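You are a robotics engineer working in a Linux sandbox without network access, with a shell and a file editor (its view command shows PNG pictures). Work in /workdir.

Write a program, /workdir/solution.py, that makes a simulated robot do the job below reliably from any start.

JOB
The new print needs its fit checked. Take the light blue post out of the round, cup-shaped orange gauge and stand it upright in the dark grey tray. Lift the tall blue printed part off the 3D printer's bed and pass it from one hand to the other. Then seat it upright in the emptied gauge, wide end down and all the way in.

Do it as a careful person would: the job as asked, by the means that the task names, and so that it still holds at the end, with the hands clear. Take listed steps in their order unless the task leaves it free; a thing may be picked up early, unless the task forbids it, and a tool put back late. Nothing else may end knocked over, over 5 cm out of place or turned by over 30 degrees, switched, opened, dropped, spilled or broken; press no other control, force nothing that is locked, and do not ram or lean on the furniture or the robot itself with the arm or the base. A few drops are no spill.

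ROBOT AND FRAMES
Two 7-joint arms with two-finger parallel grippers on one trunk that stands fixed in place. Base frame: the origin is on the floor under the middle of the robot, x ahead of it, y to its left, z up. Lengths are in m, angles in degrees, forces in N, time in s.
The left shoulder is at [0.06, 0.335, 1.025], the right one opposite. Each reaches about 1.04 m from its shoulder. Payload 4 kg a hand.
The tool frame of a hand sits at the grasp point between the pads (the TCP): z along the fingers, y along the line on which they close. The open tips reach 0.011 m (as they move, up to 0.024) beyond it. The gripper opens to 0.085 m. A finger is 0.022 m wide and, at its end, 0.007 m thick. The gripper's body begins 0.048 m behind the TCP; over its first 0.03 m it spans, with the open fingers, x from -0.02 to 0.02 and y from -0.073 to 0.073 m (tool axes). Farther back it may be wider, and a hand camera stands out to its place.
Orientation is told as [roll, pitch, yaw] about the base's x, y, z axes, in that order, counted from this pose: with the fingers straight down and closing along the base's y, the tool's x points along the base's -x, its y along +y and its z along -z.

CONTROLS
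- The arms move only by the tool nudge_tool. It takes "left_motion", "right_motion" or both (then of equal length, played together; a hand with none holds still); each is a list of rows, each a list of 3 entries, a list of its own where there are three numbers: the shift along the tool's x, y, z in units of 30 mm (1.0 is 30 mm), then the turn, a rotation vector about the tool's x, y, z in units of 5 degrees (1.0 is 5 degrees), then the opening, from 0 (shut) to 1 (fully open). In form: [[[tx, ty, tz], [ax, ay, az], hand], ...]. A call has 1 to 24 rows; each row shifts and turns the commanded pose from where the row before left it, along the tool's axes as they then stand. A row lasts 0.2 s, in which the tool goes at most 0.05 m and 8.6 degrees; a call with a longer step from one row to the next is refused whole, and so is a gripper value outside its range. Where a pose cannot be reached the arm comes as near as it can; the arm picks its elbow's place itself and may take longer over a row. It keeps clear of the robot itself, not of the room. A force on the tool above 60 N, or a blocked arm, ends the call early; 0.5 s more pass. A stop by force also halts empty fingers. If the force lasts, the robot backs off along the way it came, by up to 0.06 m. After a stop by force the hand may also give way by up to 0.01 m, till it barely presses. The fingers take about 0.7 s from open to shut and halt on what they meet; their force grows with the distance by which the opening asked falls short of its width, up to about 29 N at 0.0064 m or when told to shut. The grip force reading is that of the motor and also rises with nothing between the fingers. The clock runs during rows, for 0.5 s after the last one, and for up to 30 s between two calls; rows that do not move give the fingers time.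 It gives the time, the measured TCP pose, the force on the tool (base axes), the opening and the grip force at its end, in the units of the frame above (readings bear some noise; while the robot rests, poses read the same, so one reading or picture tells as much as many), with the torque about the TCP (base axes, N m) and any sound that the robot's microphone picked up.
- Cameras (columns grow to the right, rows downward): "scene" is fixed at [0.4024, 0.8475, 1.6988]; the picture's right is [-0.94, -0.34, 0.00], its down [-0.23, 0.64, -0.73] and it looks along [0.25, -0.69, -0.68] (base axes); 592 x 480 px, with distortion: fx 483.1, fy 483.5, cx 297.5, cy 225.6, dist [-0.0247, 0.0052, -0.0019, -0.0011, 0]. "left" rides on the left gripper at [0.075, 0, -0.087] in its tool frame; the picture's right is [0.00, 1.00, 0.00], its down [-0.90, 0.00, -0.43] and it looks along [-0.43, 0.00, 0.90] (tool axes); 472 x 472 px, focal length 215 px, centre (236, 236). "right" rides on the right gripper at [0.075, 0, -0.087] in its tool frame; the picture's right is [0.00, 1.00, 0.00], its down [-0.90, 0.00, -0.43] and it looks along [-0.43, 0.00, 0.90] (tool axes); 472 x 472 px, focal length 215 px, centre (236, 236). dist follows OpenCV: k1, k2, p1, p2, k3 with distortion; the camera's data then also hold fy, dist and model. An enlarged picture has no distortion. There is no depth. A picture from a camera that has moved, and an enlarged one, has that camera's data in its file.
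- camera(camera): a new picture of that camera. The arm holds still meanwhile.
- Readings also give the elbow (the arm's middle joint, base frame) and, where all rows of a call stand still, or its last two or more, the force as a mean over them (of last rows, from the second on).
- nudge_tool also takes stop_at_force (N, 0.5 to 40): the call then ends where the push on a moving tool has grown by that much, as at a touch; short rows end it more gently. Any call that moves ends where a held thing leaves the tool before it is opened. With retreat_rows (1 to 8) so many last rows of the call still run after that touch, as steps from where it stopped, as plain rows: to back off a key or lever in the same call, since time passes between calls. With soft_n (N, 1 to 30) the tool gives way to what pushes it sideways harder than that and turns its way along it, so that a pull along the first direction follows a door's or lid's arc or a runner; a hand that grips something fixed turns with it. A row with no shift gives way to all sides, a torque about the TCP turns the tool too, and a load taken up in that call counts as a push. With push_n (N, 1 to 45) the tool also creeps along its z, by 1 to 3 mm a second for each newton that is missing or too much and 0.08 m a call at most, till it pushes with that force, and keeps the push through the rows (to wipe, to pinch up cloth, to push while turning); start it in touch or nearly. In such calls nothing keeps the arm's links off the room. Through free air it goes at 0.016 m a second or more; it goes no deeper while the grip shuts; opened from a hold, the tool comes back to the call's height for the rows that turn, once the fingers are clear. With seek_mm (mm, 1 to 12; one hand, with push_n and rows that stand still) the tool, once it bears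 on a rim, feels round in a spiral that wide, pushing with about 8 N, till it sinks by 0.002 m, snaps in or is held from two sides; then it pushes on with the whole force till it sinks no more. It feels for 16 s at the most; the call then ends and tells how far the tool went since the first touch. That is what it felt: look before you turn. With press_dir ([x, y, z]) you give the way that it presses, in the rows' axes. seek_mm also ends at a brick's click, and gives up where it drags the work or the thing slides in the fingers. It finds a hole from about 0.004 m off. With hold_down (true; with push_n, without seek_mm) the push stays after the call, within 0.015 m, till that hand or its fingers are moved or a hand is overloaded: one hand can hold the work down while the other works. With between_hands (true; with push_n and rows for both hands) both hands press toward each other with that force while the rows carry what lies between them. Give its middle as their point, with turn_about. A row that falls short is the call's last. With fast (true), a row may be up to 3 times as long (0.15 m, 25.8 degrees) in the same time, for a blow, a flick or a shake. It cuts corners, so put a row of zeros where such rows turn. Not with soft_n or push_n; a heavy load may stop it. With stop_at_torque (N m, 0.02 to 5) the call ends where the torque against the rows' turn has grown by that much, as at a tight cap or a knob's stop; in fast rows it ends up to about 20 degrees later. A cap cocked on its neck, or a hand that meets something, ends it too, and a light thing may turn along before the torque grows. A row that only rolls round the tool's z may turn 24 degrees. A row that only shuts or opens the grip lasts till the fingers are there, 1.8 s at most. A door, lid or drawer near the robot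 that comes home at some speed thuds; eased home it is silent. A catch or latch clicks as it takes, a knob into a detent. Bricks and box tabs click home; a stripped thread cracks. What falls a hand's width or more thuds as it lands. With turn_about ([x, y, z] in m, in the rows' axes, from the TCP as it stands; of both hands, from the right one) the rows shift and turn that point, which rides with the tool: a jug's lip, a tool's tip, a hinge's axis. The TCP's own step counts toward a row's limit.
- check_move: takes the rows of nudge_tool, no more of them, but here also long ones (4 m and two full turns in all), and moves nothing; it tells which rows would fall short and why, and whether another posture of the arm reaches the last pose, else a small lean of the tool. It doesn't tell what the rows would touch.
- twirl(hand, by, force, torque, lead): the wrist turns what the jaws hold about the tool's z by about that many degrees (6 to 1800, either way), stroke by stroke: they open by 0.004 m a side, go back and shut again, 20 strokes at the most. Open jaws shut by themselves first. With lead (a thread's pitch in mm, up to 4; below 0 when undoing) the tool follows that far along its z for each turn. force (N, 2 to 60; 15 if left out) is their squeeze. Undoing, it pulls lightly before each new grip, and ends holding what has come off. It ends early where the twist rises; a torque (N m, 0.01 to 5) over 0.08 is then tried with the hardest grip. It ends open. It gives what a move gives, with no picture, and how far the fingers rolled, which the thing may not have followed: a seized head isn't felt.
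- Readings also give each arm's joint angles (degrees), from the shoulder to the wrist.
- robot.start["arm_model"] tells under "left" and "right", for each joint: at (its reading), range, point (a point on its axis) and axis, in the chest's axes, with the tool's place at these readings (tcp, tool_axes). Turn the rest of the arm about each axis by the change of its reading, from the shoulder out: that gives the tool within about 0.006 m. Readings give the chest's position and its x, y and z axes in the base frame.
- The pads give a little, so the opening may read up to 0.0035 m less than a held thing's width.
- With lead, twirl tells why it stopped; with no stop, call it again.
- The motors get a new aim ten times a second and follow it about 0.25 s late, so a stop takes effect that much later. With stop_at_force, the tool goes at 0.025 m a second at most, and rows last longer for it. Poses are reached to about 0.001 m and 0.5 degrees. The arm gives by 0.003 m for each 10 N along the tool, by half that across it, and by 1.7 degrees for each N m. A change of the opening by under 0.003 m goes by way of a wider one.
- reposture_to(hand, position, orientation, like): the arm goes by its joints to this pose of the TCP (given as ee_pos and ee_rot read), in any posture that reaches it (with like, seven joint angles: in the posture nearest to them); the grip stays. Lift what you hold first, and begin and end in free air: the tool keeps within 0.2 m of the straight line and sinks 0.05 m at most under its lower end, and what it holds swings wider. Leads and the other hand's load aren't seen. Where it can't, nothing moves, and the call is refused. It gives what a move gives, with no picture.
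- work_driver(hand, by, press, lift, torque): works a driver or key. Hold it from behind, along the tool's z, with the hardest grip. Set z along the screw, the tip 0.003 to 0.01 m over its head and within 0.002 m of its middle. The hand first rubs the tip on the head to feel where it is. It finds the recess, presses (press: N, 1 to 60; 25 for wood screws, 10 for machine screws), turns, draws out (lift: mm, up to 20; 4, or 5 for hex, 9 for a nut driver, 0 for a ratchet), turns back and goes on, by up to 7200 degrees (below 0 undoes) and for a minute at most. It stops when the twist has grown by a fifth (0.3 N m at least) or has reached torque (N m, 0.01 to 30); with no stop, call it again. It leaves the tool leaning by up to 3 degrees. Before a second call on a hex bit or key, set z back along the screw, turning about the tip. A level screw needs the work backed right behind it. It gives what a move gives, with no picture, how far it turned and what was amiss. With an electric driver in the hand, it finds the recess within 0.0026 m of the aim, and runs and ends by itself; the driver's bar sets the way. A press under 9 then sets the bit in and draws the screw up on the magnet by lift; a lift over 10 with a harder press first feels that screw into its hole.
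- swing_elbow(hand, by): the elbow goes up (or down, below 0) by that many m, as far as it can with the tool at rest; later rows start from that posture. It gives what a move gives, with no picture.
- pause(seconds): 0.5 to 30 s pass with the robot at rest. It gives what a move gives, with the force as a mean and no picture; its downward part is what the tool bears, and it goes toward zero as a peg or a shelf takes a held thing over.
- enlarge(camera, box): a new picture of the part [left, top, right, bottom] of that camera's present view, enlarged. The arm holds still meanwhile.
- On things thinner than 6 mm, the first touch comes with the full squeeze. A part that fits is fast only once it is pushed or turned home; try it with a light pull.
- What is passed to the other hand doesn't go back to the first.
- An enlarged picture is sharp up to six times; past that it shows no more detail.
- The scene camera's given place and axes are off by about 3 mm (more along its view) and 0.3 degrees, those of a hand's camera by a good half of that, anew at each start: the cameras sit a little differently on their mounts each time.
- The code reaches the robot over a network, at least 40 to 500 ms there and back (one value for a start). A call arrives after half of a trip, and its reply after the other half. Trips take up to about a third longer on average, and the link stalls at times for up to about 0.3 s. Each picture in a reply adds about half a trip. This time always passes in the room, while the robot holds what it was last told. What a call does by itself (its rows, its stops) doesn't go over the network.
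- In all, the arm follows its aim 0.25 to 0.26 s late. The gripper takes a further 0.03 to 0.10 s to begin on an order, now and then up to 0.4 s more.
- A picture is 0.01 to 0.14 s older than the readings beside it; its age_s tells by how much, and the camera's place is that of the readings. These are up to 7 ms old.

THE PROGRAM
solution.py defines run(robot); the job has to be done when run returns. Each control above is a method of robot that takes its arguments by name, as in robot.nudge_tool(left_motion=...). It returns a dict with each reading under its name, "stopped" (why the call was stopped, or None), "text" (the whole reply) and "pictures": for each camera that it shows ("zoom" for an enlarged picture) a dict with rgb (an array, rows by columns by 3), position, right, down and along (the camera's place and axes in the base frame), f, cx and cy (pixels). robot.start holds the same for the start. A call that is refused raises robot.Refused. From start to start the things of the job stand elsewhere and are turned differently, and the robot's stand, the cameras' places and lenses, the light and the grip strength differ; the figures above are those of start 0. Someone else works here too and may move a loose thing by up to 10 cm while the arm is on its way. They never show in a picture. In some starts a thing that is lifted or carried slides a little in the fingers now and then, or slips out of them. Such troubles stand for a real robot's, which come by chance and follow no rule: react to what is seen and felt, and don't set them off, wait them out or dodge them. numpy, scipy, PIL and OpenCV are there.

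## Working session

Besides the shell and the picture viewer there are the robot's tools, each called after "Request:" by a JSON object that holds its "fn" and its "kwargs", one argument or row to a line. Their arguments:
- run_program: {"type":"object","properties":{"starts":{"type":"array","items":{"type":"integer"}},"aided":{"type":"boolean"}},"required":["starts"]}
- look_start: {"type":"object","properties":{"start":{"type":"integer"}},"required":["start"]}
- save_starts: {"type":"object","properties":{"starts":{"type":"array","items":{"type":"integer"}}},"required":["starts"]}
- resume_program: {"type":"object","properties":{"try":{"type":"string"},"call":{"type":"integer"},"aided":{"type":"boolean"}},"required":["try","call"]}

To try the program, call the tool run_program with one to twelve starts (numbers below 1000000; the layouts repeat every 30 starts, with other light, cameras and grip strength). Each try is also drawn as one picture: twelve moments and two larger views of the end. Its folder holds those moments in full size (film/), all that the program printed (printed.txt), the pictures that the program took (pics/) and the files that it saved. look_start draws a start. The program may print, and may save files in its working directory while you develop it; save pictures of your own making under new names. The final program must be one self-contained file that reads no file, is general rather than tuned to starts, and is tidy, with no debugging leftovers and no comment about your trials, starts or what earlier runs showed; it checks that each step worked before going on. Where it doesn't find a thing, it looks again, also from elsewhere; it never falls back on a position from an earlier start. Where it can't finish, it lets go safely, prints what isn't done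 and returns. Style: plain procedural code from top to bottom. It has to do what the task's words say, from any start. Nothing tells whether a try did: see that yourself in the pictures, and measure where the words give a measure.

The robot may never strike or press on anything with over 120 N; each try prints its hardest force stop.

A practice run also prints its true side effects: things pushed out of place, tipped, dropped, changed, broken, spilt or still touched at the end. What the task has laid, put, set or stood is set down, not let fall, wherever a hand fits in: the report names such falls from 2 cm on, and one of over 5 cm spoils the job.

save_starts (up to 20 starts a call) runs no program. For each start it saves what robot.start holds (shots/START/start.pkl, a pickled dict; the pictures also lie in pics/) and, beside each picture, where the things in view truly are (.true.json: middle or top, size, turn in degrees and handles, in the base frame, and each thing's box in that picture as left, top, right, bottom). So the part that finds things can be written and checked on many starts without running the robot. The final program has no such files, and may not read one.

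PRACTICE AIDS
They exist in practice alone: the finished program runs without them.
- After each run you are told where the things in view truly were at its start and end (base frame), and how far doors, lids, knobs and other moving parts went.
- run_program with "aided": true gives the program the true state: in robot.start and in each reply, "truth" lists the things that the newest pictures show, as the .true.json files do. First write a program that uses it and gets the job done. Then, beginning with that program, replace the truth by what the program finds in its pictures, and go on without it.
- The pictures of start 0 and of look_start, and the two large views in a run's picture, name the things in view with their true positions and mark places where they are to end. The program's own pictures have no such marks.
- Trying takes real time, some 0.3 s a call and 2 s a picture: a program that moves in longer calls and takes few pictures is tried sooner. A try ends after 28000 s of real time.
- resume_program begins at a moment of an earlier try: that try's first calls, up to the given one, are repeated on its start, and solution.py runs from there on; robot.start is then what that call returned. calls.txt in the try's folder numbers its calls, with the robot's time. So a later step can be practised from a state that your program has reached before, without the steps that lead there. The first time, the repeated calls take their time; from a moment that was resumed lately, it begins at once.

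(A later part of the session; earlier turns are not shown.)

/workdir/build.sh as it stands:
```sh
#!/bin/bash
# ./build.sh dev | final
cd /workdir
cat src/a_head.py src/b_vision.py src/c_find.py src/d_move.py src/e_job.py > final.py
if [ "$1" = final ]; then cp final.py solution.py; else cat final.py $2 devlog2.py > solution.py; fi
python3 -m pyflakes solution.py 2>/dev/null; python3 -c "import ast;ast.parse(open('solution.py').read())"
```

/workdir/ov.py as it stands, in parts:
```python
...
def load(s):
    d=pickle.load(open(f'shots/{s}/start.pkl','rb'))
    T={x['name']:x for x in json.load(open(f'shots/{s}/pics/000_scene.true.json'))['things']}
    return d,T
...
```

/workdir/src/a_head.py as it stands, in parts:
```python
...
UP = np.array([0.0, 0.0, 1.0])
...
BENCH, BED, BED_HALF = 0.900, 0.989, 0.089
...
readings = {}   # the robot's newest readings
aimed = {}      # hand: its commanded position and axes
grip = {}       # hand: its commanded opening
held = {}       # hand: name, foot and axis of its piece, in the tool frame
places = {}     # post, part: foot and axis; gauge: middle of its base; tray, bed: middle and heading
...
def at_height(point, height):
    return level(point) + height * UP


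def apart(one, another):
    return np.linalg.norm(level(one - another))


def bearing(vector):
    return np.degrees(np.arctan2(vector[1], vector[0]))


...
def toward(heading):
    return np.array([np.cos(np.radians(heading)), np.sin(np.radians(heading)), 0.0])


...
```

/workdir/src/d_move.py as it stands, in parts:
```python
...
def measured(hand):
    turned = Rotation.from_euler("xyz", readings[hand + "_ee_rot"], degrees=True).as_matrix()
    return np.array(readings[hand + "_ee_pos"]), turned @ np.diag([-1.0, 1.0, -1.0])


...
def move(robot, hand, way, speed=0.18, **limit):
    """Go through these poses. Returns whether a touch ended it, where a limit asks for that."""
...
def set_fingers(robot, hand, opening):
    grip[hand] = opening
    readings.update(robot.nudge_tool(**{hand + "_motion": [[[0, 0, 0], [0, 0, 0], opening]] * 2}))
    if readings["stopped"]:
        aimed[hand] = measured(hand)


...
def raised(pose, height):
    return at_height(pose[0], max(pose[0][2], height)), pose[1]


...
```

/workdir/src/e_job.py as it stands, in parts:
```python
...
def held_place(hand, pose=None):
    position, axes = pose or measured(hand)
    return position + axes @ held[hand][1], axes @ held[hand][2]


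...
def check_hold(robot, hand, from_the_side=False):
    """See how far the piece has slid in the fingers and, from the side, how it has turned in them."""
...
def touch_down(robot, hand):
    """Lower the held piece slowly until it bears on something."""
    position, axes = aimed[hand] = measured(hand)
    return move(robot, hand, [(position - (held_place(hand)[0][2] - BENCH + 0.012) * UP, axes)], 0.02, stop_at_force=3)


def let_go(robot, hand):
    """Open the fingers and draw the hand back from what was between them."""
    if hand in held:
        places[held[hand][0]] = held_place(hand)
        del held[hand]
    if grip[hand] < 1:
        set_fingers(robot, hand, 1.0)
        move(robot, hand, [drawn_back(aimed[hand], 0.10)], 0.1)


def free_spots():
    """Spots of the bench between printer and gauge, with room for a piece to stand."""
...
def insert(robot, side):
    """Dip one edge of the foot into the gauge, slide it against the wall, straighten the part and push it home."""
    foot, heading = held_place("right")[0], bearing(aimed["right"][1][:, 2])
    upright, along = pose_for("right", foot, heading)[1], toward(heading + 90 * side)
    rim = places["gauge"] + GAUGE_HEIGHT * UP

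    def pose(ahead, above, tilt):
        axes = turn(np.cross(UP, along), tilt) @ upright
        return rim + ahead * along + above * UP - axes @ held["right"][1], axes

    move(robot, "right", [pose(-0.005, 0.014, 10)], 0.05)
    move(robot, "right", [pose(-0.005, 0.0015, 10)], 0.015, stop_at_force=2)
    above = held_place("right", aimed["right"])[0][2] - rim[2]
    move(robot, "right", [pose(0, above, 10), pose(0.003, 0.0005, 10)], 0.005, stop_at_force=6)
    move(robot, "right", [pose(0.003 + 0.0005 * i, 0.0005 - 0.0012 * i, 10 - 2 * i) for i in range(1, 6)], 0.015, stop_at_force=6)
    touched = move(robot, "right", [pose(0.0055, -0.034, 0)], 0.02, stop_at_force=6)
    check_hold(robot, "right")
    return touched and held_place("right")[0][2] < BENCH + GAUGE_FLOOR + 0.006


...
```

```bash
cd /workdir; python3 - <<'E'
s=open('src/e_job.py').read()
a=s.index('    move(robot, "right", [pose(-0.005, 0.014, 10)]');b=s.index('    check_hold(robot, "right")\n    return touched')
s=s[:a]+'''    move(robot, "right", [pose(-0.005, 0.014, 10)], 0.05)
    move(robot, "right", [pose(-0.005, -0.005, 10)], 0.01, stop_at_force=2)
    # An early touch may also come from being off to the side, so only half of it is put down to the height.
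    felt = held_place("right")[0][2] - rim[2]
    flush = min(felt, felt / 2)
    move(robot, "right", [pose(-0.001, felt, 10), pose(0.003, flush, 10)], 0.005, stop_at_force=6)
    move(robot, "right", [pose(0.003 + 0.0005 * i, flush - 0.0012 * i, 10 - 2 * i) for i in range(1, 6)], 0.015, stop_at_force=6)
    touched = move(robot, "right", [pose(0.0055, -0.034, 0)], 0.02, stop_at_force=6)
'''+s[b:]
s=s.replace('''    if grip[hand] < 1:
        set_fingers(robot, hand, 1.0)
''','''    if grip[hand] < 1:
        if readings[hand + "_opening"] < 0.02:
            # Shut fingers may be resting on top of what slipped out of them.
            move(robot, hand, [(aimed[hand][0] + 0.03 * UP, aimed[hand][1])], 0.05)
        set_fingers(robot, hand, 1.0)
''').replace('''    if hand in held:
        touch_down(robot, hand)
''','''    if hand in held and readings[hand + "_contact_force"][2] < 2.5:
        touch_down(robot, hand)
''')
open('src/e_job.py','w').write(s)
E
cat > mkresume.py <<'E'
import pickle,sys,numpy as np
log=pickle.load(open(sys.argv[1]+'/spy.pkl','rb'));c=int(sys.argv[2]);st=log[c+1][4]
np.set_printoptions(precision=7)
print('\nfrom numpy import array\ndef restore(robot):\n    readings.update(robot.start)')
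for k,v in st.items(): print(f'    {k}.update({v!r})'.replace('\n',''))
print('''_T={}
def truth(n):
    for e in _spy.log: _T.update({t['name'].split()[-1]:t for t in e[2].get('truth',[])})
    return np.array(_T[{'tray':'tray'}.get(n,n)]['centre'])
''')
print(open(sys.argv[3]).read())
E
cat > x_ins.py <<'E'
def run(robot):
    restore(robot);rng=np.random.default_rng(1);h0=held['right'];res=[]
    globals()['check_hold']=lambda *a,**k:None
    errs=[(0,0,0),(0,0,3),(0,0,-3),(4,0,0),(-4,0,0),(0,4,0),(0,-4,0),(3,3,2.5),(-3,3,-2.5),(3,-3,-2.5),(-3,-3,2.5),(0,5,-2),(0,-5,2),(5,0,2),(-5,0,-2),(0,7,0),(0,-7,0),(7,0,0),(-7,0,0)]
    for j,e in enumerate(errs):
        side=(-1)**j
        g=at_height(truth('gauge'),BENCH);p,A=measured('right');hd=bearing(A[:,2]);al=toward(hd+90*side)
        ax=h0[2];held['right']=('part',A.T@(truth('part')-p)-.069*ax+e[2]/1000*ax,ax)
        places['gauge']=g+e[0]/1000*al+e[1]/1000*toward(hd)
        n=len(_spy.log);insert(robot,side)
        z=truth('part')[2];F=max(np.linalg.norm(x[2]['right_contact_force']) for x in _spy.log[n:])
        res.append(f"{e} {'ok' if z<.977 else 'FAIL'} F{F:.0f} drag{1000*apart(truth('gauge'),g):.0f} t{_T['part']['tilt']}")
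        aimed['right']=measured('right');move(robot,'right',[raised(aimed['right'],p[2])],.06);move(robot,'right',[(p,A)],.06)
    print('; '.join(res))
E
python3 mkresume.py runs/011_start24 123 x_ins.py > tmp.py; ./build.sh dev tmp.py; sed -n 120,126p runs/011_start24/calls.txt
```

```text
120 143.8 s camera
121 145.5 s nudge_tool
122 145.8 s camera
123 147.5 s nudge_tool
124 147.9 s camera
125 148.4 s camera
126 148.9 s camera
```

Request:
{"fn": "resume_program", "kwargs": {
  "try": "011_start24",
  "call": 123,
  "aided": true
}}

```text
start 24: the program ran to its end; ended at 416 s after 133 calls; force stops 0; side effects: blue part is still touched; picture: runs/012_start24/film.png
truly, at the start (base frame, m): light blue printed post middle [0.729, 0.261, 0.975], turned 45.0 degrees; finished parts tray middle [0.887, 0.343, 0.914], turned 62.0 degrees; blue printed part middle [0.952, -0.015, 1.058], turned 45.0 degrees; orange flange gauge middle [0.729, 0.261, 0.915], turned 45.0 degrees; rubber stamp middle [0.336, -0.414, 0.939], turned 45.0 degrees; laptop middle [0.633, -0.296, 0.91], turned 45.0 degrees
truly, at the end (base frame, m): light blue printed post middle [0.89, 0.346, 0.973], turned 62.0 degrees; finished parts tray middle [0.887, 0.343, 0.914], turned 62.0 degrees; blue printed part middle [0.73, 0.259, 0.998], turned 14.0 degrees; orange flange gauge middle [0.727, 0.256, 0.915], turned 32.0 degrees; print bed middle [0.955, -0.014, 0.98], slid to 0.0 (shut 0.0, open 0.17); near touch panel middle [0.329, 0.544, 0.919], turned 49.0 degrees; gantry cable chain middle [1.063, 0.064, 1.077], slid to 0.0 (shut 0.0, open 0.085); filament printer plug middle [1.129, 0.384, 0.985], turned 45.0 degrees; filament printer cord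 middle [1.16, 0.294, 0.912]
truly, parts that move: print bed slides from 0 (shut) to 170 (open) mm: 0 at the start, 0 to 0 on the way, 0 at the end; gantry cable chain slides from 0 (shut) to 85 (open) mm: 0 at the start, 0 to 0 on the way, 0 at the end; left airtight box clip turns from 0 (shut) to 95 (open) degrees: 0 at the start, 0 to 0 on the way, 0 at the end; print head slides from 0 (shut) to 110 (open) mm: 0 at the start, 0 to 0 on the way, 0 at the end; printer gantry slides from 0 (shut) to 168 (open) mm: 0 at the start, 0 to 0.1 on the way, 0.1 at the end; head cable chain slides from 0 (shut) to 55 (open) mm: 0 at the start, 0 to 0 on the way, 0 at the end
[133] (0, 0, 0) ok F1 drag5 t0; (0, 0, 3) ok F2 drag4 t0; (0, 0, -3) ok F5 drag5 t0; (4, 0, 0) ok F1 drag10 t0; (-4, 0, 0) ok F1 drag1 t0; (0, 4, 0) ok F1 drag8 t0; (0, -4, 0) ok F2 drag7 t0; (3, 3, 2.5) ok F2 drag9 t0; (-3, 3, -2.5) FAIL F3 drag4 t0; (3, -3, -2.5) ok F2 drag10 t0; (-3, -3, 2.5) ok F2 drag3 t0; (0, 5, -2) FAIL F2 drag8 t0; (0, -5, 2) FAIL F5 drag8 t1; (5, 0, 2) ok F2 drag10 t0; (-5, 0, -2) FAIL F3 drag1 t1; (0, 7, 0) ok F2 drag10 t0; (0, -7, 0) FAIL F4 drag8 t1; (7, 0, 0) FAIL F6 drag13 t1; (-7, 0, 0) ok F1 drag2 t1
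```

```bash
cd /workdir; cat > insd.py <<'E'
import pickle,sys,numpy as np
from scipy.spatial.transform import Rotation as Rot
log=pickle.load(open(sys.argv[1]+'/spy.pkl','rb'));T={};j=-1;prev=False;want=[int(a) for a in sys.argv[2:]]
for i,(n,k,r,st,state) in enumerate(log):
    T.update({t['name'].split()[-1]:t for t in r.get('truth',[])})
    if n!='nudge_tool': continue
    ins='insert' in st
    if ins and not prev:
        j+=1;g0=np.array(T['gauge']['centre'])
        if j in want: print('trial',j)
    prev=ins
    if ins and j in want:
        R=Rot.from_euler('xyz',r['right_ee_rot'],degrees=True).as_matrix()@np.diag([-1,1,-1]);ax=R@state['held']['right'][2]
        f=np.array(T['part']['centre'])-.069*ax;g=np.array(T['gauge']['centre'])+[0,0,.015]
        h=R[:,2]*[1,1,0];h/=np.linalg.norm(h);al=np.cross([0,0,1],h)*(-1)**j;B=np.array([al,h,[0,0,1]])
        print('   foot-gauge',np.round(1000*B@(f-g),1),'gauge',np.round(1000*B@(g-g0-[0,0,.015])),T['gauge']['tilt'],'tilt',T['part']['tilt'],'F',np.round(B@r['right_contact_force'],1),(r['stopped'] or '')[:18],len(k['right_motion']))
E
python3 insd.py runs/012_start24 0 8 11 12 14 16
```

```text
trial 0
   foot-gauge [-6.7 -1.7 13.1] gauge [0. 0. 0.] 0 tilt 10 F [-0.  -0.9 -0.3]  3
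   foot-gauge [-5.1  0.8  0.1] gauge [-1. -1.  0.] 0 tilt 10 F [0.  0.9 0.9] stopped in row 10  10
   foot-gauge [-0.1  0.2 -0.9] gauge [ 1. -0.  0.] 0 tilt 10 F [0.2 0.3 0. ]  10
   foot-gauge [ 0.  -0.1 -8. ] gauge [ 4. -0.  0.] 0 tilt 0 F [0.2 0.7 0.1]  5
   foot-gauge [  0.   -0.1 -24. ] gauge [ 5. -1.  0.] 0 tilt 0 F [0.4 0.3 1.1] stopped in row 8 ( 8
trial 8
   foot-gauge [-6.5  3.7 17. ] gauge [0. 0. 0.] 0 tilt 10 F [-0.1  0.9 -1.4]  3
   foot-gauge [-5.8  4.3  2. ] gauge [0. 0. 0.] 0 tilt 10 F [-0.2 -0.5 -0.7] stopped in row 10  10
   foot-gauge [0.2 1.3 2. ] gauge [1. 2. 0.] 0 tilt 10 F [ 0.  -0.5  0. ]  8
   foot-gauge [0.6 0.7 0. ] gauge [2. 3. 0.] 0 tilt 0 F [ 0.  -1.1  2.8]  5
   foot-gauge [-0.1  0.  -1. ] gauge [3. 3. 0.] 0 tilt 0 F [ 0.5 -0.9 -0.3] stopped in row 4 ( 7
trial 11
   foot-gauge [-5.1  6.  16.1] gauge [0. 0. 0.] 0 tilt 10 F [-0.6  0.3 -0.6]  3
   foot-gauge [-5.6  3.9  3. ] gauge [1. 1. 0.] 0 tilt 10 F [-0.  -1.1  1. ] stopped in row 9 ( 10
   foot-gauge [-0.6  1.9  3. ] gauge [5. 5. 0.] 0 tilt 10 F [-0.6 -0.2 -1. ]  11
   foot-gauge [-1.  -0.7  0. ] gauge [7. 6. 0.] 0 tilt 0 F [-0.2 -0.5  2.1]  5
   foot-gauge [-0.4  0.   0. ] gauge [6. 5. 0.] 0 tilt 0 F [0.1 0.  0.9] stopped in row 4 ( 8
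trial 12
   foot-gauge [-5.  -5.4 11.1] gauge [0. 0. 0.] 0 tilt 10 F [ 0.7  0.9 -1.2]  3
   foot-gauge [-5.  -5.4  4.1] gauge [0. 0. 0.] 0 tilt 10 F [-0.7  0.6  0.9] stopped in row 7 ( 10
   foot-gauge [-1.3 -2.2  4.1] gauge [ 3. -2.  0.] 0 tilt 10 F [-1.6  1.   2.1]  9
   foot-gauge [-1.3 -1.9  0. ] gauge [ 6. -3.  0.] 0 tilt 0 F [-0.4  0.4  5.1]  5
   foot-gauge [-1.8 -1.3  0. ] gauge [ 7. -3.  0.] 0 tilt 1 F [0.8 0.6 1.1] stopped in row 4 ( 8
trial 14
   foot-gauge [-10.2  -0.1  17. ] gauge [0. 0. 0.] 0 tilt 10 F [-0.4 -0.3  0.1]  3
   foot-gauge [-9.4  0.5 -0. ] gauge [0. 0. 0.] 0 tilt 10 F [ 0.8 -0.4  0.6] stopped in row 10  10
   foot-gauge [-3.5  0.9  0.1] gauge [ 1. -1.  0.] 0 tilt 10 F [-0.9  0.6  0. ]  9
   foot-gauge [-1.2  1.   0. ] gauge [ 1. -1.  0.] 0 tilt 1 F [-0.4 -0.5  3.1]  5
   foot-gauge [-1.1  0.9  0. ] gauge [ 1. -1.  0.] 0 tilt 1 F [0.4 0.8 0.6] stopped in row 4 ( 7
trial 16
   foot-gauge [-5.5 -7.9 14. ] gauge [0. 0. 0.] 0 tilt 10 F [-0.3  0.2 -1.2]  3
   foot-gauge [-7.5 -7.   4. ] gauge [ 1. -1.  0.] 0 tilt 10 F [-0.3  0.9  0.9] stopped in row 9 ( 10
   foot-gauge [-2.6 -3.2  4.1] gauge [ 5. -5.  0.] 0 tilt 10 F [-1.1 -0.3  1.3]  11
   foot-gauge [-2.1 -2.6  0. ] gauge [ 7. -5.  0.] 0 tilt 1 F [-0.4 -0.8  4.2]  5
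   foot-gauge [-2.1 -2.2  0. ] gauge [ 7. -5.  0.] 0 tilt 1 F [0.  0.7 0.6] stopped in row 4 ( 8
```

```bash
cd /workdir; python3 - <<'E'
s=open('src/e_job.py').read()
a=s.index('    move(robot, "right", [pose(-0.005, 0.014, 10)]');b=s.index('    check_hold(robot, "right")\n    return touched')
s=s[:a]+'''    above = 0.012
    for ahead in (-0.012, -0.006, -0.002, 0.001, 0.004, 0.007, 0.010):
        move(robot, "right", [pose(ahead, above, INSERT_TILT)], 0.02)
        if not move(robot, "right", [pose(ahead, -0.008, INSERT_TILT)], 0.01, stop_at_force=2):
            break
        above = held_place("right")[0][2] - rim[2]
    else:
        return False
    move(robot, "right", [pose(ahead, -0.013, 0)], 0.01, stop_at_force=6)
    touched = move(robot, "right", [pose(ahead, -0.034, 0)], 0.02, stop_at_force=6)
'''+s[b:]
open('src/e_job.py','w').write(s)
E
sed -i 's/^LYING_SLOPE = .*/&\nINSERT_TILT = 10/' src/a_head.py
sed -i 's/(0,7,0),(0,-7,0),(7,0,0),(-7,0,0)\]/(0,7,0),(0,-7,0),(7,0,0),(-7,0,0),(-5,5,3)]/; s/F{F:.0f} drag/n{len(_spy.log)-n} F{F:.0f} drag/' x_ins.py
python3 mkresume.py runs/011_start24 123 x_ins.py > tmp.py; ./build.sh dev tmp.py
```

```text
(no output)
```

Request:
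{"fn": "resume_program", "kwargs": {
  "try": "011_start24",
  "call": 123,
  "aided": true
}}

```text
start 24: the program ran to its end; ended at 617 s after 302 calls; force stops 0; side effects: blue part is still touched; picture: runs/013_start24/film.png
truly, at the start (base frame, m): light blue printed post middle [0.729, 0.261, 0.975], turned 45.0 degrees; finished parts tray middle [0.887, 0.343, 0.914], turned 62.0 degrees; blue printed part middle [0.952, -0.015, 1.058], turned 45.0 degrees; orange flange gauge middle [0.729, 0.261, 0.915], turned 45.0 degrees; rubber stamp middle [0.336, -0.414, 0.939], turned 45.0 degrees; laptop middle [0.633, -0.296, 0.91], turned 45.0 degrees
truly, at the end (base frame, m): light blue printed post middle [0.89, 0.346, 0.973], turned 62.0 degrees; finished parts tray middle [0.887, 0.343, 0.914], turned 62.0 degrees; blue printed part middle [0.726, 0.257, 1.004], turned 14.0 degrees; orange flange gauge middle [0.725, 0.264, 0.915], turned 22.0 degrees; print bed middle [0.955, -0.014, 0.98], slid to 0.0 (shut 0.0, open 0.17); gantry cable chain middle [1.063, 0.064, 1.077], slid to 0.0 (shut 0.0, open 0.085); filament printer plug middle [1.129, 0.384, 0.985], turned 45.0 degrees; filament printer cord middle [1.16, 0.294, 0.912]
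truly, parts that move: print bed slides from 0 (shut) to 170 (open) mm: 0 at the start, 0 to 0 on the way, 0 at the end; gantry cable chain slides from 0 (shut) to 85 (open) mm: 0 at the start, 0 to 0 on the way, 0 at the end; print head slides from 0 (shut) to 110 (open) mm: 0 at the start, 0 to 0 on the way, 0 at the end
[302] (0, 0, 0) FAIL n14 F2 drag11 t10; (0, 0, 3) FAIL n14 F2 drag11 t10; (0, 0, -3) ok n8 F1 drag2 t1; (4, 0, 0) FAIL n14 F2 drag14 t10; (-4, 0, 0) FAIL n14 F2 drag6 t10; (0, 4, 0) FAIL n14 F2 drag12 t10; (0, -4, 0) FAIL n14 F3 drag12 t10; (3, 3, 2.5) FAIL n14 F2 drag14 t10; (-3, 3, -2.5) FAIL n14 F2 drag9 t10; (3, -3, -2.5) ok n8 F5 drag2 t0; (-3, -3, 2.5) FAIL n14 F2 drag7 t10; (0, 5, -2) ok n8 F2 drag5 t1; (0, -5, 2) FAIL n14 F2 drag11 t10; (5, 0, 2) FAIL n14 F2 drag16 t10; (-5, 0, -2) FAIL n14 F2 drag6 t10; (0, 7, 0) FAIL n14 F2 drag13 t10; (0, -7, 0) FAIL n14 F2 drag12 t10; (7, 0, 0) FAIL n14 F2 drag7 t10; (-7, 0, 0) FAIL n14 F2 drag3 t10; (-5, 5, 3) FAIL n14 F2 drag7 t10
```

```bash
cd /workdir && ls && cat build.sh && wc -l src/*.py && cat src/a_head.py src/e_job.py
```

```text
aided1.py
aided2.py
build.sh
colstat.py
devlog.py
devlog2.py
dv.py
events.py
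final.py
insd.py
kin.py
lib0.py
mkresume.py
mont.py
ov.py
pics
prof.py
runs
shots
slides.py
solution.py
src
start0
summ.py
t1.py
t2.py
t3.py
tab.py
tmp.py
topmap.py
trace.py
v
x_ins.py
#!/bin/bash
# ./build.sh dev | final
cd /workdir
cat src/a_head.py src/b_vision.py src/c_find.py src/d_move.py src/e_job.py > final.py
if [ "$1" = final ]; then cp final.py solution.py; else cat final.py $2 devlog2.py > solution.py; fi
python3 -m pyflakes solution.py 2>/dev/null; python3 -c "import ast;ast.parse(open('solution.py').read())"
   94 src/a_head.py
  113 src/b_vision.py
  165 src/c_find.py
  247 src/d_move.py
  397 src/e_job.py
 1016 total
"""Fit check of a new print: the post goes into the tray, the part from the printer to the other hand and into the gauge."""
import cv2
import numpy as np
from scipy.optimize import least_squares
from scipy.spatial import cKDTree
from scipy.spatial.distance import cdist
from scipy.spatial.transform import Rotation

UP = np.array([0.0, 0.0, 1.0])

# The round things are given as convex sections of (radius, height) rings.
# The post and the printed part have the same shape; either is called a piece.
FOOT_RADIUS, SHAFT_RADIUS, PIECE_HEIGHT = 0.0315, 0.016, 0.138
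PIECE = [[(FOOT_RADIUS, 0.0), (FOOT_RADIUS, 0.010), (SHAFT_RADIUS, 0.052)],
         [(SHAFT_RADIUS, 0.052), (SHAFT_RADIUS, 0.134), (0.012, PIECE_HEIGHT)]]
LYING_SLOPE = 0.125
INSERT_TILT = 10
GAUGE_RADIUS, GAUGE_HEIGHT, GAUGE_FLOOR = 0.042, 0.030, 0.006
GAUGE = [[(GAUGE_RADIUS, 0.0), (GAUGE_RADIUS, 0.027), (0.037, GAUGE_HEIGHT)]]
TRAY_HALF, TRAY_HEIGHT, TRAY_FLOOR = np.array([0.100, 0.065]), 0.028, 0.004

# Heights of the bench top and the printer's bed, and those at which a held foot and an empty hand travel.
BENCH, BED, BED_HALF = 0.900, 0.989, 0.089
CARRY_HEIGHTS, TRAVEL_HEIGHT = (BENCH + 0.048, BED + 0.030, BENCH + 0.170), BENCH + 0.190

SHOULDER = {"left": np.array([0.06, 0.335, 1.025]), "right": np.array([0.06, -0.335, 1.025])}
WRIST_BEHIND_TOOL, WRIST_REACH = 0.31, (0.26, 0.728)
# Where a hand waits (position, heading, dip), and a posture there that is far from the joints' ends.
REST = {"left": ([0.47, 0.27, 1.17], -25, 30), "right": ([0.45, -0.10, 1.17], 45, 25)}
REST_POSTURE = [0, -15, 0, 125, 105, -35, -90]
# An open hand with its camera and wrist, as spheres (x, y, z, radius) in the tool frame, and their y when it is shut.
HAND = np.array([[0, side * y, z, radius] for side in (-1, 1)
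                 for y, z, radius in ((0.046, 0.0, 0.013), (0.050, -0.028, 0.017), (0.051, -0.060, 0.022))]
                + [[0, 0, -z, 0.043 + 0.03 * z] for z in (0.10, 0.14, 0.18, 0.22, 0.26, 0.30, 0.34)]
                + [[0.075, 0, -0.105, 0.032], [0.05, 0, -0.16, 0.035]])
FINGERS_SHUT = np.array([-0.004, -0.018, -0.040, 0.004, 0.018, 0.040])
OTHER = {"left": "right", "right": "left", "post": "part", "part": "post"}

readings = {}   # the robot's newest readings
aimed = {}      # hand: its commanded position and axes
grip = {}       # hand: its commanded opening
held = {}       # hand: name, foot and axis of its piece, in the tool frame
places = {}     # post, part: foot and axis; gauge: middle of its base; tray, bed: middle and heading


class Trouble(Exception):
    """A step did not work, and things have to be looked at afresh."""


def unit(vector):
    return vector / np.linalg.norm(vector)


def level(vector):
    return np.array([vector[0], vector[1], 0.0])


def at_height(point, height):
    return level(point) + height * UP


def apart(one, another):
    return np.linalg.norm(level(one - another))


def bearing(vector):
    return np.degrees(np.arctan2(vector[1], vector[0]))


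def wrapped(degrees):
    return (degrees + 180) % 360 - 180


def toward(heading):
    return np.array([np.cos(np.radians(heading)), np.sin(np.radians(heading)), 0.0])


def turn(axis, degrees):
    return Rotation.from_rotvec(np.radians(degrees) * np.asarray(axis)).as_matrix()


def lean(axis):
    return np.degrees(np.arccos(np.clip(axis[2], -1, 1)))


def tipping(axis):
    """The shortest turn that takes the vertical to this axis."""
    return turn(toward(bearing(axis) + 90), lean(axis))


def aim(heading, dip):
    """Tool axes with the fingers pointing along a heading, dipped below the level, the camera on top."""
    return turn(UP, heading) @ turn([0, 1, 0], dip) @ np.array([[0, 0, 1], [0, -1, 0], [1, 0, 0]])


# ---------------------------------------------------------------- handling a piece

def held_place(hand, pose=None):
    position, axes = pose or measured(hand)
    return position + axes @ held[hand][1], axes @ held[hand][2]


def firmly_held(hand):
    return -held[hand][1] @ held[hand][2] < PIECE_HEIGHT - 0.008


def pose_for(hand, foot, heading):
    """The hand's pose that has its piece upright on this spot, with the fingers along a heading."""
    axes = aimed[hand][1]
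    axes = tipping(axes @ held[hand][2]).T @ axes
    axes = turn(UP, heading - bearing(axes[:, 2])) @ axes
    return foot - axes @ held[hand][1], axes


def fit_in_hand(robot, hand, name, foot, axis, from_the_side=False):
    """Foot and axis, in the tool frame, of a piece between the fingers, from a guess in that frame.
    The hand's own camera sees only the end beyond the fingers; a tilt takes the other hand's view as well."""
    position, axes = measured(hand)
    height, deeper = -foot @ axis, np.cross(axis, [0, 1, 0])
    views = [without(view, OTHER[name]) for view in look(robot, *([hand, OTHER[hand]] if from_the_side else [hand]))]
    fingers_row = views[0]["centre"][1] + 0.33 * views[0]["f"]
    views[0] = {**views[0], "blue blobs": [blob[blob[:, 1] < fingers_row] for blob in views[0]["blue blobs"]]}

    def place(numbers):
        turned = turn([0, 1, 0], numbers[3]) @ axis
        gripped = foot + height * axis + numbers[0] * deeper + [0, numbers[1], 0]
        return position + axes @ (gripped - (height + numbers[2]) * turned), axes @ turned

    spread = [0.002, 0.002, 0.02, 2 if from_the_side else 0.001]
    fits = [fit(views, PIECE, "blue", place, [0, 0, slid, 0], spread) for slid in (0, 0.025)]
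    best = max(fits, key=lambda place: agreements(views, PIECE, "blue", *place).sum())
    if agreements(views, PIECE, "blue", *best).max() < 0.15:
        return None
    return axes.T @ (best[0] - position), axes.T @ best[1]


def check_hold(robot, hand, from_the_side=False):
    """See how far the piece has slid in the fingers and, from the side, how it has turned in them."""
    name, foot, axis = held[hand]
    seen = fit_in_hand(robot, hand, name, foot, axis, from_the_side)
    if seen is None:
        foot = -PIECE_HEIGHT * axis
    elif from_the_side:
        foot, axis = seen[0] * [1, 0, 1], seen[1] if np.linalg.norm(seen[1] - axis) > 0.02 else axis
    else:
        foot = foot + (seen[0] - foot) @ axis * axis
    held[hand] = name, foot, axis
    if not firmly_held(hand):
        raise Trouble(f"the {name} has slid to the tips of the {hand} fingers")


def grasp_pose(foot, axis, height, heading, dip):
    return foot + height * axis, tipping(axis) @ aim(heading, dip)


def close_on(robot, hand, name, pose):
    """From a pose drawn back from it, go on to this grasp of a piece, and shut the fingers."""
    move(robot, hand, [pose], 0.07)
    foot, axis = places[name]
    position, axes = measured(hand)
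    foot, axis = axes.T @ (foot - position), axes.T @ axis
    seen = fit_in_hand(robot, hand, name, foot, axis)
    if seen is None or np.linalg.norm(seen[0] - foot) > 0.012:
        raise Trouble(f"the {name} is not in the middle of the {hand} fingers")
    set_fingers(robot, hand, 0.0)
    if not holds(hand):
        raise Trouble(f"the {hand} fingers did not get the {name}")
    held[hand] = name, foot * [1, 0, 1], unit(axis * [1, 0, 1])


def pick_up(robot, hand, name, height, heading, dip):
    """Grip a standing piece this far above its foot, from as near to this heading and dip as there is room for."""
    for _ in range(6):
        foot, axis = places[name]
        options = []
        for aside in range(-60, 61, 10):
            for steeper in (0, -10, 10, -20, 20):
                pose = grasp_pose(foot, axis, height, heading + aside, max(dip + steeper, 6))
                options.append((abs(aside) + 3 * abs(steeper), [drawn_back(pose, 0.12), pose, (pose[0] + 0.03 * UP, pose[1])]))
        chosen = go_to_best(robot, hand, options, [name])
        if chosen is None:
            raise Trouble(f"the {hand} hand has no way to the {name}")
        way = chosen[1]
        axes = way[1][1]
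        for distance, allowed in ((0.06, 0.02), (0, 0.01)):
            foot, axis = places[name]
            seen = find_piece(look(robot, hand), name, foot, 0.05)
            if seen is None or np.linalg.norm(seen[0] - foot) > allowed or seen[1] @ axis < 0.98:
                break
            places[name] = seen
            pose = seen[0] + height * seen[1], axes
            if distance == 0:
                return close_on(robot, hand, name, pose)
            move(robot, hand, [drawn_back(pose, distance)], 0.1)
        move(robot, hand, way[:1], 0.1)
        if lean(locate_piece(robot, name, 0.2)[1]) > 45:
            break
    raise Trouble(f"the {name} is not where it was seen")


def shift(robot, hand, foot, heading):
    """Take the held piece's foot along a straight line, in short legs with a check of the hold after each."""
    aimed[hand] = measured(hand)
    start, start_heading = held_place(hand)[0], bearing(aimed[hand][1][:, 2])
    turned = wrapped(heading - start_heading)
    legs = int(np.linalg.norm(foot - start) / 0.045) + 1
    stations = [(start + (foot - start) * i / legs, start_heading + turned * i / legs) for i in range(legs + 1)]
    for station in stations[1:]:
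        for _ in range(3):
            move(robot, hand, [pose_for(hand, *station)], 0.07)
            check_hold(robot, hand)
            if np.linalg.norm(held_place(hand)[0] - station[0]) < 0.005:
                break


def carry(robot, hand, spot, heading):
    """Lift the held piece as far as the things on its way need, and carry it to over a spot."""
    aimed[hand] = measured(hand)
    start, start_heading = held_place(hand)[0], bearing(aimed[hand][1][:, 2])
    spheres = obstacles(hand)
    for height in CARRY_HEIGHTS:
        for aside in (0, -15, 15, -30, 30):
            way = [pose_for(hand, at_height(start, height), start_heading), pose_for(hand, at_height(spot, height), heading + aside)]
            if in_reach(hand, way[1:]) and keeps_clear(hand, way, spheres, 0.012) and can_follow(robot, hand, way):
                if abs(start[2] - height) > 0.005:
                    shift(robot, hand, at_height(start, height), start_heading)
                return shift(robot, hand, at_height(spot, height), heading + aside)
    raise Trouble(f"the {hand} hand has no clear way for the {held[hand][0]}")


def touch_down(robot, hand):
    """Lower the held piece slowly until it bears on something."""
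    position, axes = aimed[hand] = measured(hand)
    return move(robot, hand, [(position - (held_place(hand)[0][2] - BENCH + 0.012) * UP, axes)], 0.02, stop_at_force=3)


def let_go(robot, hand):
    """Open the fingers and draw the hand back from what was between them."""
    if hand in held:
        places[held[hand][0]] = held_place(hand)
        del held[hand]
    if grip[hand] < 1:
        if readings[hand + "_opening"] < 0.02:
            # Shut fingers may be resting on top of what slipped out of them.
            move(robot, hand, [(aimed[hand][0] + 0.03 * UP, aimed[hand][1])], 0.05)
        set_fingers(robot, hand, 1.0)
        move(robot, hand, [drawn_back(aimed[hand], 0.10)], 0.1)


def free_spots():
    """Spots of the bench between printer and gauge, with room for a piece to stand."""
    gauge, (bed, front), (tray, tray_heading) = places["gauge"], places["bed"], places["tray"]
    spots = [at_height(gauge + (bed - gauge) * share + aside * toward(front - 90), BENCH)
             for share in np.linspace(0, 0.6, 13) for aside in np.linspace(-0.02, 0.16, 10)]
    return [spot for spot in spots if apart(spot, gauge) > 0.095 and beyond_tray(spot - tray, tray_heading) > 0.055
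            and (spot - bed) @ toward(front) > 0.17]


def carry_aside(robot, hand):
    """Carry a piece that is firmly held to over the nearest free spot."""
    if hand in held and firmly_held(hand):
        foot = held_place(hand)[0]
        spot = min(free_spots(), key=lambda spot: apart(spot, foot), default=foot)
        carry(robot, hand, spot, bearing(aimed[hand][1][:, 2]))


def set_down(robot, hand):
    if hand in held and readings[hand + "_contact_force"][2] < 2.5:
        touch_down(robot, hand)


def lying_grasp(foot, axis, height, roll, dip, flip):
    """A grasp of a lying piece from above, drawn back as far as the finger tips need to clear its floor."""
    position, axes = grasp_pose(foot, axis, height, bearing(axis) + roll, dip)
    axes = axes @ turn(UP, flip)
    floor = min(foot[2] - FOOT_RADIUS * np.hypot(*axis[:2]), (foot + 0.134 * axis)[2] - SHAFT_RADIUS)
    floor = BED if floor > BED - 0.02 else BENCH + TRAY_FLOOR * (beyond_tray(position - places["tray"][0], places["tray"][1]) < 0)
    tips = np.array([[x, side * y, z] for x in (-0.011, 0.011) for side in (-1, 1) for y, z in ((0.036, 0.019), (0.023, 0.023))])
    back = (floor + 0.002 - (position + tips @ axes.T)[:, 2].min()) / max(-axes[2, 2], 0.1)
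    return drawn_back((position, axes), max(back, 0)), back


def stand_up(robot, hand, name):
    """Pick up a piece that has fallen over and stand it on a free spot."""
    set_fingers(robot, hand, 0.68)
    for _ in range(4):
        foot, axis = places[name]
        options = []
        for height in (0.085, 0.105):
            for roll in (0, -15, 15, -28, 28):
                for dip in (5, 15, 25, 35, 45):
                    for flip in (0, 180):
                        pose, back = lying_grasp(foot, axis, height, roll, dip, flip)
                        if back < 0.015:
                            cost = abs(roll) + abs(dip - 20) / 3 + 30 * (pose[1][:, 0] @ unit(level(foot - SHOULDER[hand])) < -0.2)
                            options.append((cost, [drawn_back(pose, 0.09), pose], (height, roll, dip, flip)))
        chosen = go_to_best(robot, hand, options, [name], 0.002)
        if chosen is None:
            raise Trouble(f"the {hand} hand cannot reach the fallen {name}")
        seen, seen_axis = locate_piece(robot, name, 0.15)
        if np.linalg.norm(seen - foot) < 0.015 and seen_axis @ axis > 0.98:
            break
    pose, _ = lying_grasp(*places[name], *chosen[2])
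    move(robot, hand, [drawn_back(pose, 0.06)], 0.1)
    close_on(robot, hand, name, pose)
    erect(robot, hand)
    touch_down(robot, hand)
    let_go(robot, hand)
    go_to_rest(robot, hand)


def erect(robot, hand):
    """Lift a piece that was gripped lying, and turn it upright on the way to a free spot."""
    start = aimed[hand] = measured(hand)
    options = []
    for height in (BENCH + 0.13, BENCH + 0.19):
        for spot in sorted(free_spots(), key=lambda spot: apart(spot, start[0]))[:40:8]:
            for aside in range(-60, 61, 15):
                end = pose_for(hand, at_height(spot, CARRY_HEIGHTS[0]), bearing(spot - SHOULDER[hand]) + aside)
                twist = np.degrees(Rotation.from_matrix(end[1] @ start[1].T).magnitude())
                for early in (0, 0.3):
                    lifted = raised(between(start, (start[0], end[1]), early), height)
                    way = [raised(start, start[0][2] + 0.035), lifted, raised(end, height), end]
                    options.append((twist + 500 * (height + apart(spot, start[0])) + 30 * early, way))
    spheres = obstacles(hand)
    for _, way in sorted(options, key=lambda option: option[0]):
        if in_reach(hand, way[1:]) and keeps_clear(hand, way[1:], spheres, 0.008) and can_follow(robot, hand, way):
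            move(robot, hand, way, 0.07)
            return check_hold(robot, hand)
    touch_down(robot, hand)
    let_go(robot, hand)
    raise Trouble(f"the {hand} hand has no room to turn the fallen piece upright")


def take(robot, hand, name, height, heading, dip):
    """Find a piece, stand it up if it has fallen over, and grip it."""
    if lean(locate_piece(robot, name, 0.3)[1]) > 45:
        stand_up(robot, hand, name)
        locate_piece(robot, name, 0.15)
    pick_up(robot, hand, name, height, heading, dip)


# ---------------------------------------------------------------- the job

def post_is_in_tray(robot):
    foot, axis = locate_piece(robot, "post", 0.2)
    tray, heading = locate(robot, "tray", find_tray, places["tray"][0], 0.15)
    return lean(axis) < 5 and foot[2] < BENCH + 0.014 and beyond_tray(foot - tray, heading) < -0.025


def part_is_seated(robot):
    foot, axis = locate_piece(robot, "part", 0.2)
    gauge = locate(robot, "gauge", find_gauge, places["gauge"], 0.15)
    return lean(axis) < 4 and foot[2] < BENCH + GAUGE_FLOOR + 0.006 and apart(foot, gauge) < 0.012


def post_into_tray(robot):
    take(robot, "left", "post", 0.072, bearing(places["post"][0] - SHOULDER["left"]) - 30, 35)
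    tray, _ = locate(robot, "tray", find_tray, places["tray"][0], 0.15)
    for _ in range(4):
        carry(robot, "left", tray, bearing(tray - SHOULDER["left"]) - 20)
        tray, _ = locate(robot, "tray", find_tray, tray, 0.15)
        if apart(tray, held_place("left")[0]) < 0.012 and touch_down(robot, "left"):
            check_hold(robot, "left")
            if held_place("left")[0][2] < BENCH + TRAY_FLOOR + 0.009:
                let_go(robot, "left")
                break
    if "left" in held or not post_is_in_tray(robot):
        raise Trouble("the post does not stand in the tray")


def plan_pass():
    """A spot between printer and gauge where both hands have room: the foot, and the two hands' headings."""
    gauge, (bed, front) = places["gauge"], places["bed"]
    options = [(300 * (height - BENCH) + 100 * distance + abs(around) / 10 + abs(aside) / 8 + abs(spread - 110) / 5,
                at_height(gauge + distance * toward(bearing(bed - gauge) + around), height), front + 170 + aside, spread)
               for height in (CARRY_HEIGHTS[0], BENCH + 0.075, BENCH + 0.11) for distance in (0.10, 0.13, 0.16)
               for around in (0, -15, 20, 40, 60) for aside in range(-30, 31, 10) for spread in (110, 100, 120)]
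    spheres = obstacles("left", "right")
    for _, foot, heading, spread in sorted(options, key=lambda option: option[0]):
        giving, taking = pose_for("left", foot, heading), grasp_pose(foot, UP, 0.066, heading + spread, 12)
        ways = {"left": [giving, drawn_back(giving, 0.10)], "right": [drawn_back(taking, 0.11), taking]}
        if all(in_reach(hand, way) and keeps_clear(hand, way, spheres, 0.012) for hand, way in ways.items()):
            return foot, heading, heading + spread
    raise Trouble("there is no room to pass the part")


def pass_part(robot):
    take(robot, "left", "part", 0.100, places["bed"][1] + 195, 10)
    locate(robot, "gauge", find_gauge, places["gauge"], 0.15)
    locate_piece(robot, "post", 0.15)
    foot, giving, taking = plan_pass()
    bed, front = places["bed"]
    start = held_place("left")[0]
    if over_bed(start):
        carry(robot, "left", start + (0.175 - (start - bed) @ toward(front)) * toward(front), front + 180)
    carry(robot, "left", foot, giving)
    shift(robot, "left", foot, giving)
    pose = grasp_pose(foot, UP, 0.066, taking, 12)
    if go_to_best(robot, "right", [(0, [drawn_back(pose, 0.11)])]) is None:
        raise Trouble("the right hand has no way to the part")
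    for distance in (0.055, 0):
        check_hold(robot, "left", from_the_side=True)
        if held_place("left")[0][2] < foot[2] - 0.005:
            shift(robot, "left", foot, giving)
        seen, axis = places["part"] = held_place("left")
        pose = grasp_pose(seen, axis, 0.066, taking, 12)
        if distance:
            move(robot, "right", [drawn_back(pose, distance)], 0.1)
    close_on(robot, "right", "part", pose)
    del held["left"]
    set_fingers(robot, "left", 1.0)


def insert(robot, side):
    """Dip one edge of the foot into the gauge, slide it against the wall, straighten the part and push it home."""
    foot, heading = held_place("right")[0], bearing(aimed["right"][1][:, 2])
    upright, along = pose_for("right", foot, heading)[1], toward(heading + 90 * side)
    rim = places["gauge"] + GAUGE_HEIGHT * UP

    def pose(ahead, above, tilt):
        axes = turn(np.cross(UP, along), tilt) @ upright
        return rim + ahead * along + above * UP - axes @ held["right"][1], axes

    above = 0.012
    for ahead in (-0.012, -0.006, -0.002, 0.001, 0.004, 0.007, 0.010):
        move(robot, "right", [pose(ahead, above, INSERT_TILT)], 0.02)
        if not move(robot, "right", [pose(ahead, -0.008, INSERT_TILT)], 0.01, stop_at_force=2):
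            break
        above = held_place("right")[0][2] - rim[2]
    else:
        return False
    move(robot, "right", [pose(ahead, -0.013, 0)], 0.01, stop_at_force=6)
    touched = move(robot, "right", [pose(ahead, -0.034, 0)], 0.02, stop_at_force=6)
    check_hold(robot, "right")
    return touched and held_place("right")[0][2] < BENCH + GAUGE_FLOOR + 0.006


def seat_part(robot):
    if "right" not in held:
        take(robot, "right", "part", 0.070, bearing(places["part"][0] - SHOULDER["right"]), 15)
    gauge = locate(robot, "gauge", find_gauge, places["gauge"], 0.15)
    for side in (1, -1):
        for _ in range(4):
            watch(robot, "left", gauge + 0.06 * UP, bearing(gauge - SHOULDER["left"]) - 30, 0.17)
            carry(robot, "right", gauge, bearing(gauge - SHOULDER["right"]))
            gauge = locate(robot, "gauge", find_gauge, gauge, 0.15)
            if apart(gauge, held_place("right")[0]) < 0.015:
                break
        check_hold(robot, "right", from_the_side=True)
        if insert(robot, side):
            let_go(robot, "right")
            break
    if "right" in held or not part_is_seated(robot):
        raise Trouble("the part is not seated in the gauge")


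def clear_hands(robot):
    """Set down whatever is still held, and take both hands to where they wait."""
    for hand in ("right", "left"):
        for step in (carry_aside, set_down, let_go, go_to_rest):
            try:
                step(robot, hand)
            except (Trouble, robot.Refused) as trouble:
                print("While clearing the hands:", trouble)


def run(robot):
    readings.update(robot.start)
    for hand in SHOULDER:
        aimed[hand], grip[hand] = measured(hand), 1.0
    to_do = ["stand the post in the tray", "pass the part from hand to hand", "seat the part in the gauge"]
    for _ in range(4):
        clear_hands(robot)
        try:
            if "part" not in places:
                survey(robot)
            if len(to_do) == 3:
                post_into_tray(robot)
                to_do.pop(0)
            if len(to_do) == 2:
                pass_part(robot)
                to_do.pop(0)
                let_go(robot, "left")
            seat_part(robot)
            to_do.pop(0)
            break
        except (Trouble, robot.Refused) as trouble:
            print("Trouble:", trouble)
    clear_hands(robot)
    print("Not done: " + "; ".join(to_do) if to_do else "The post stands in the tray and the part is seated in the gauge.")
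```

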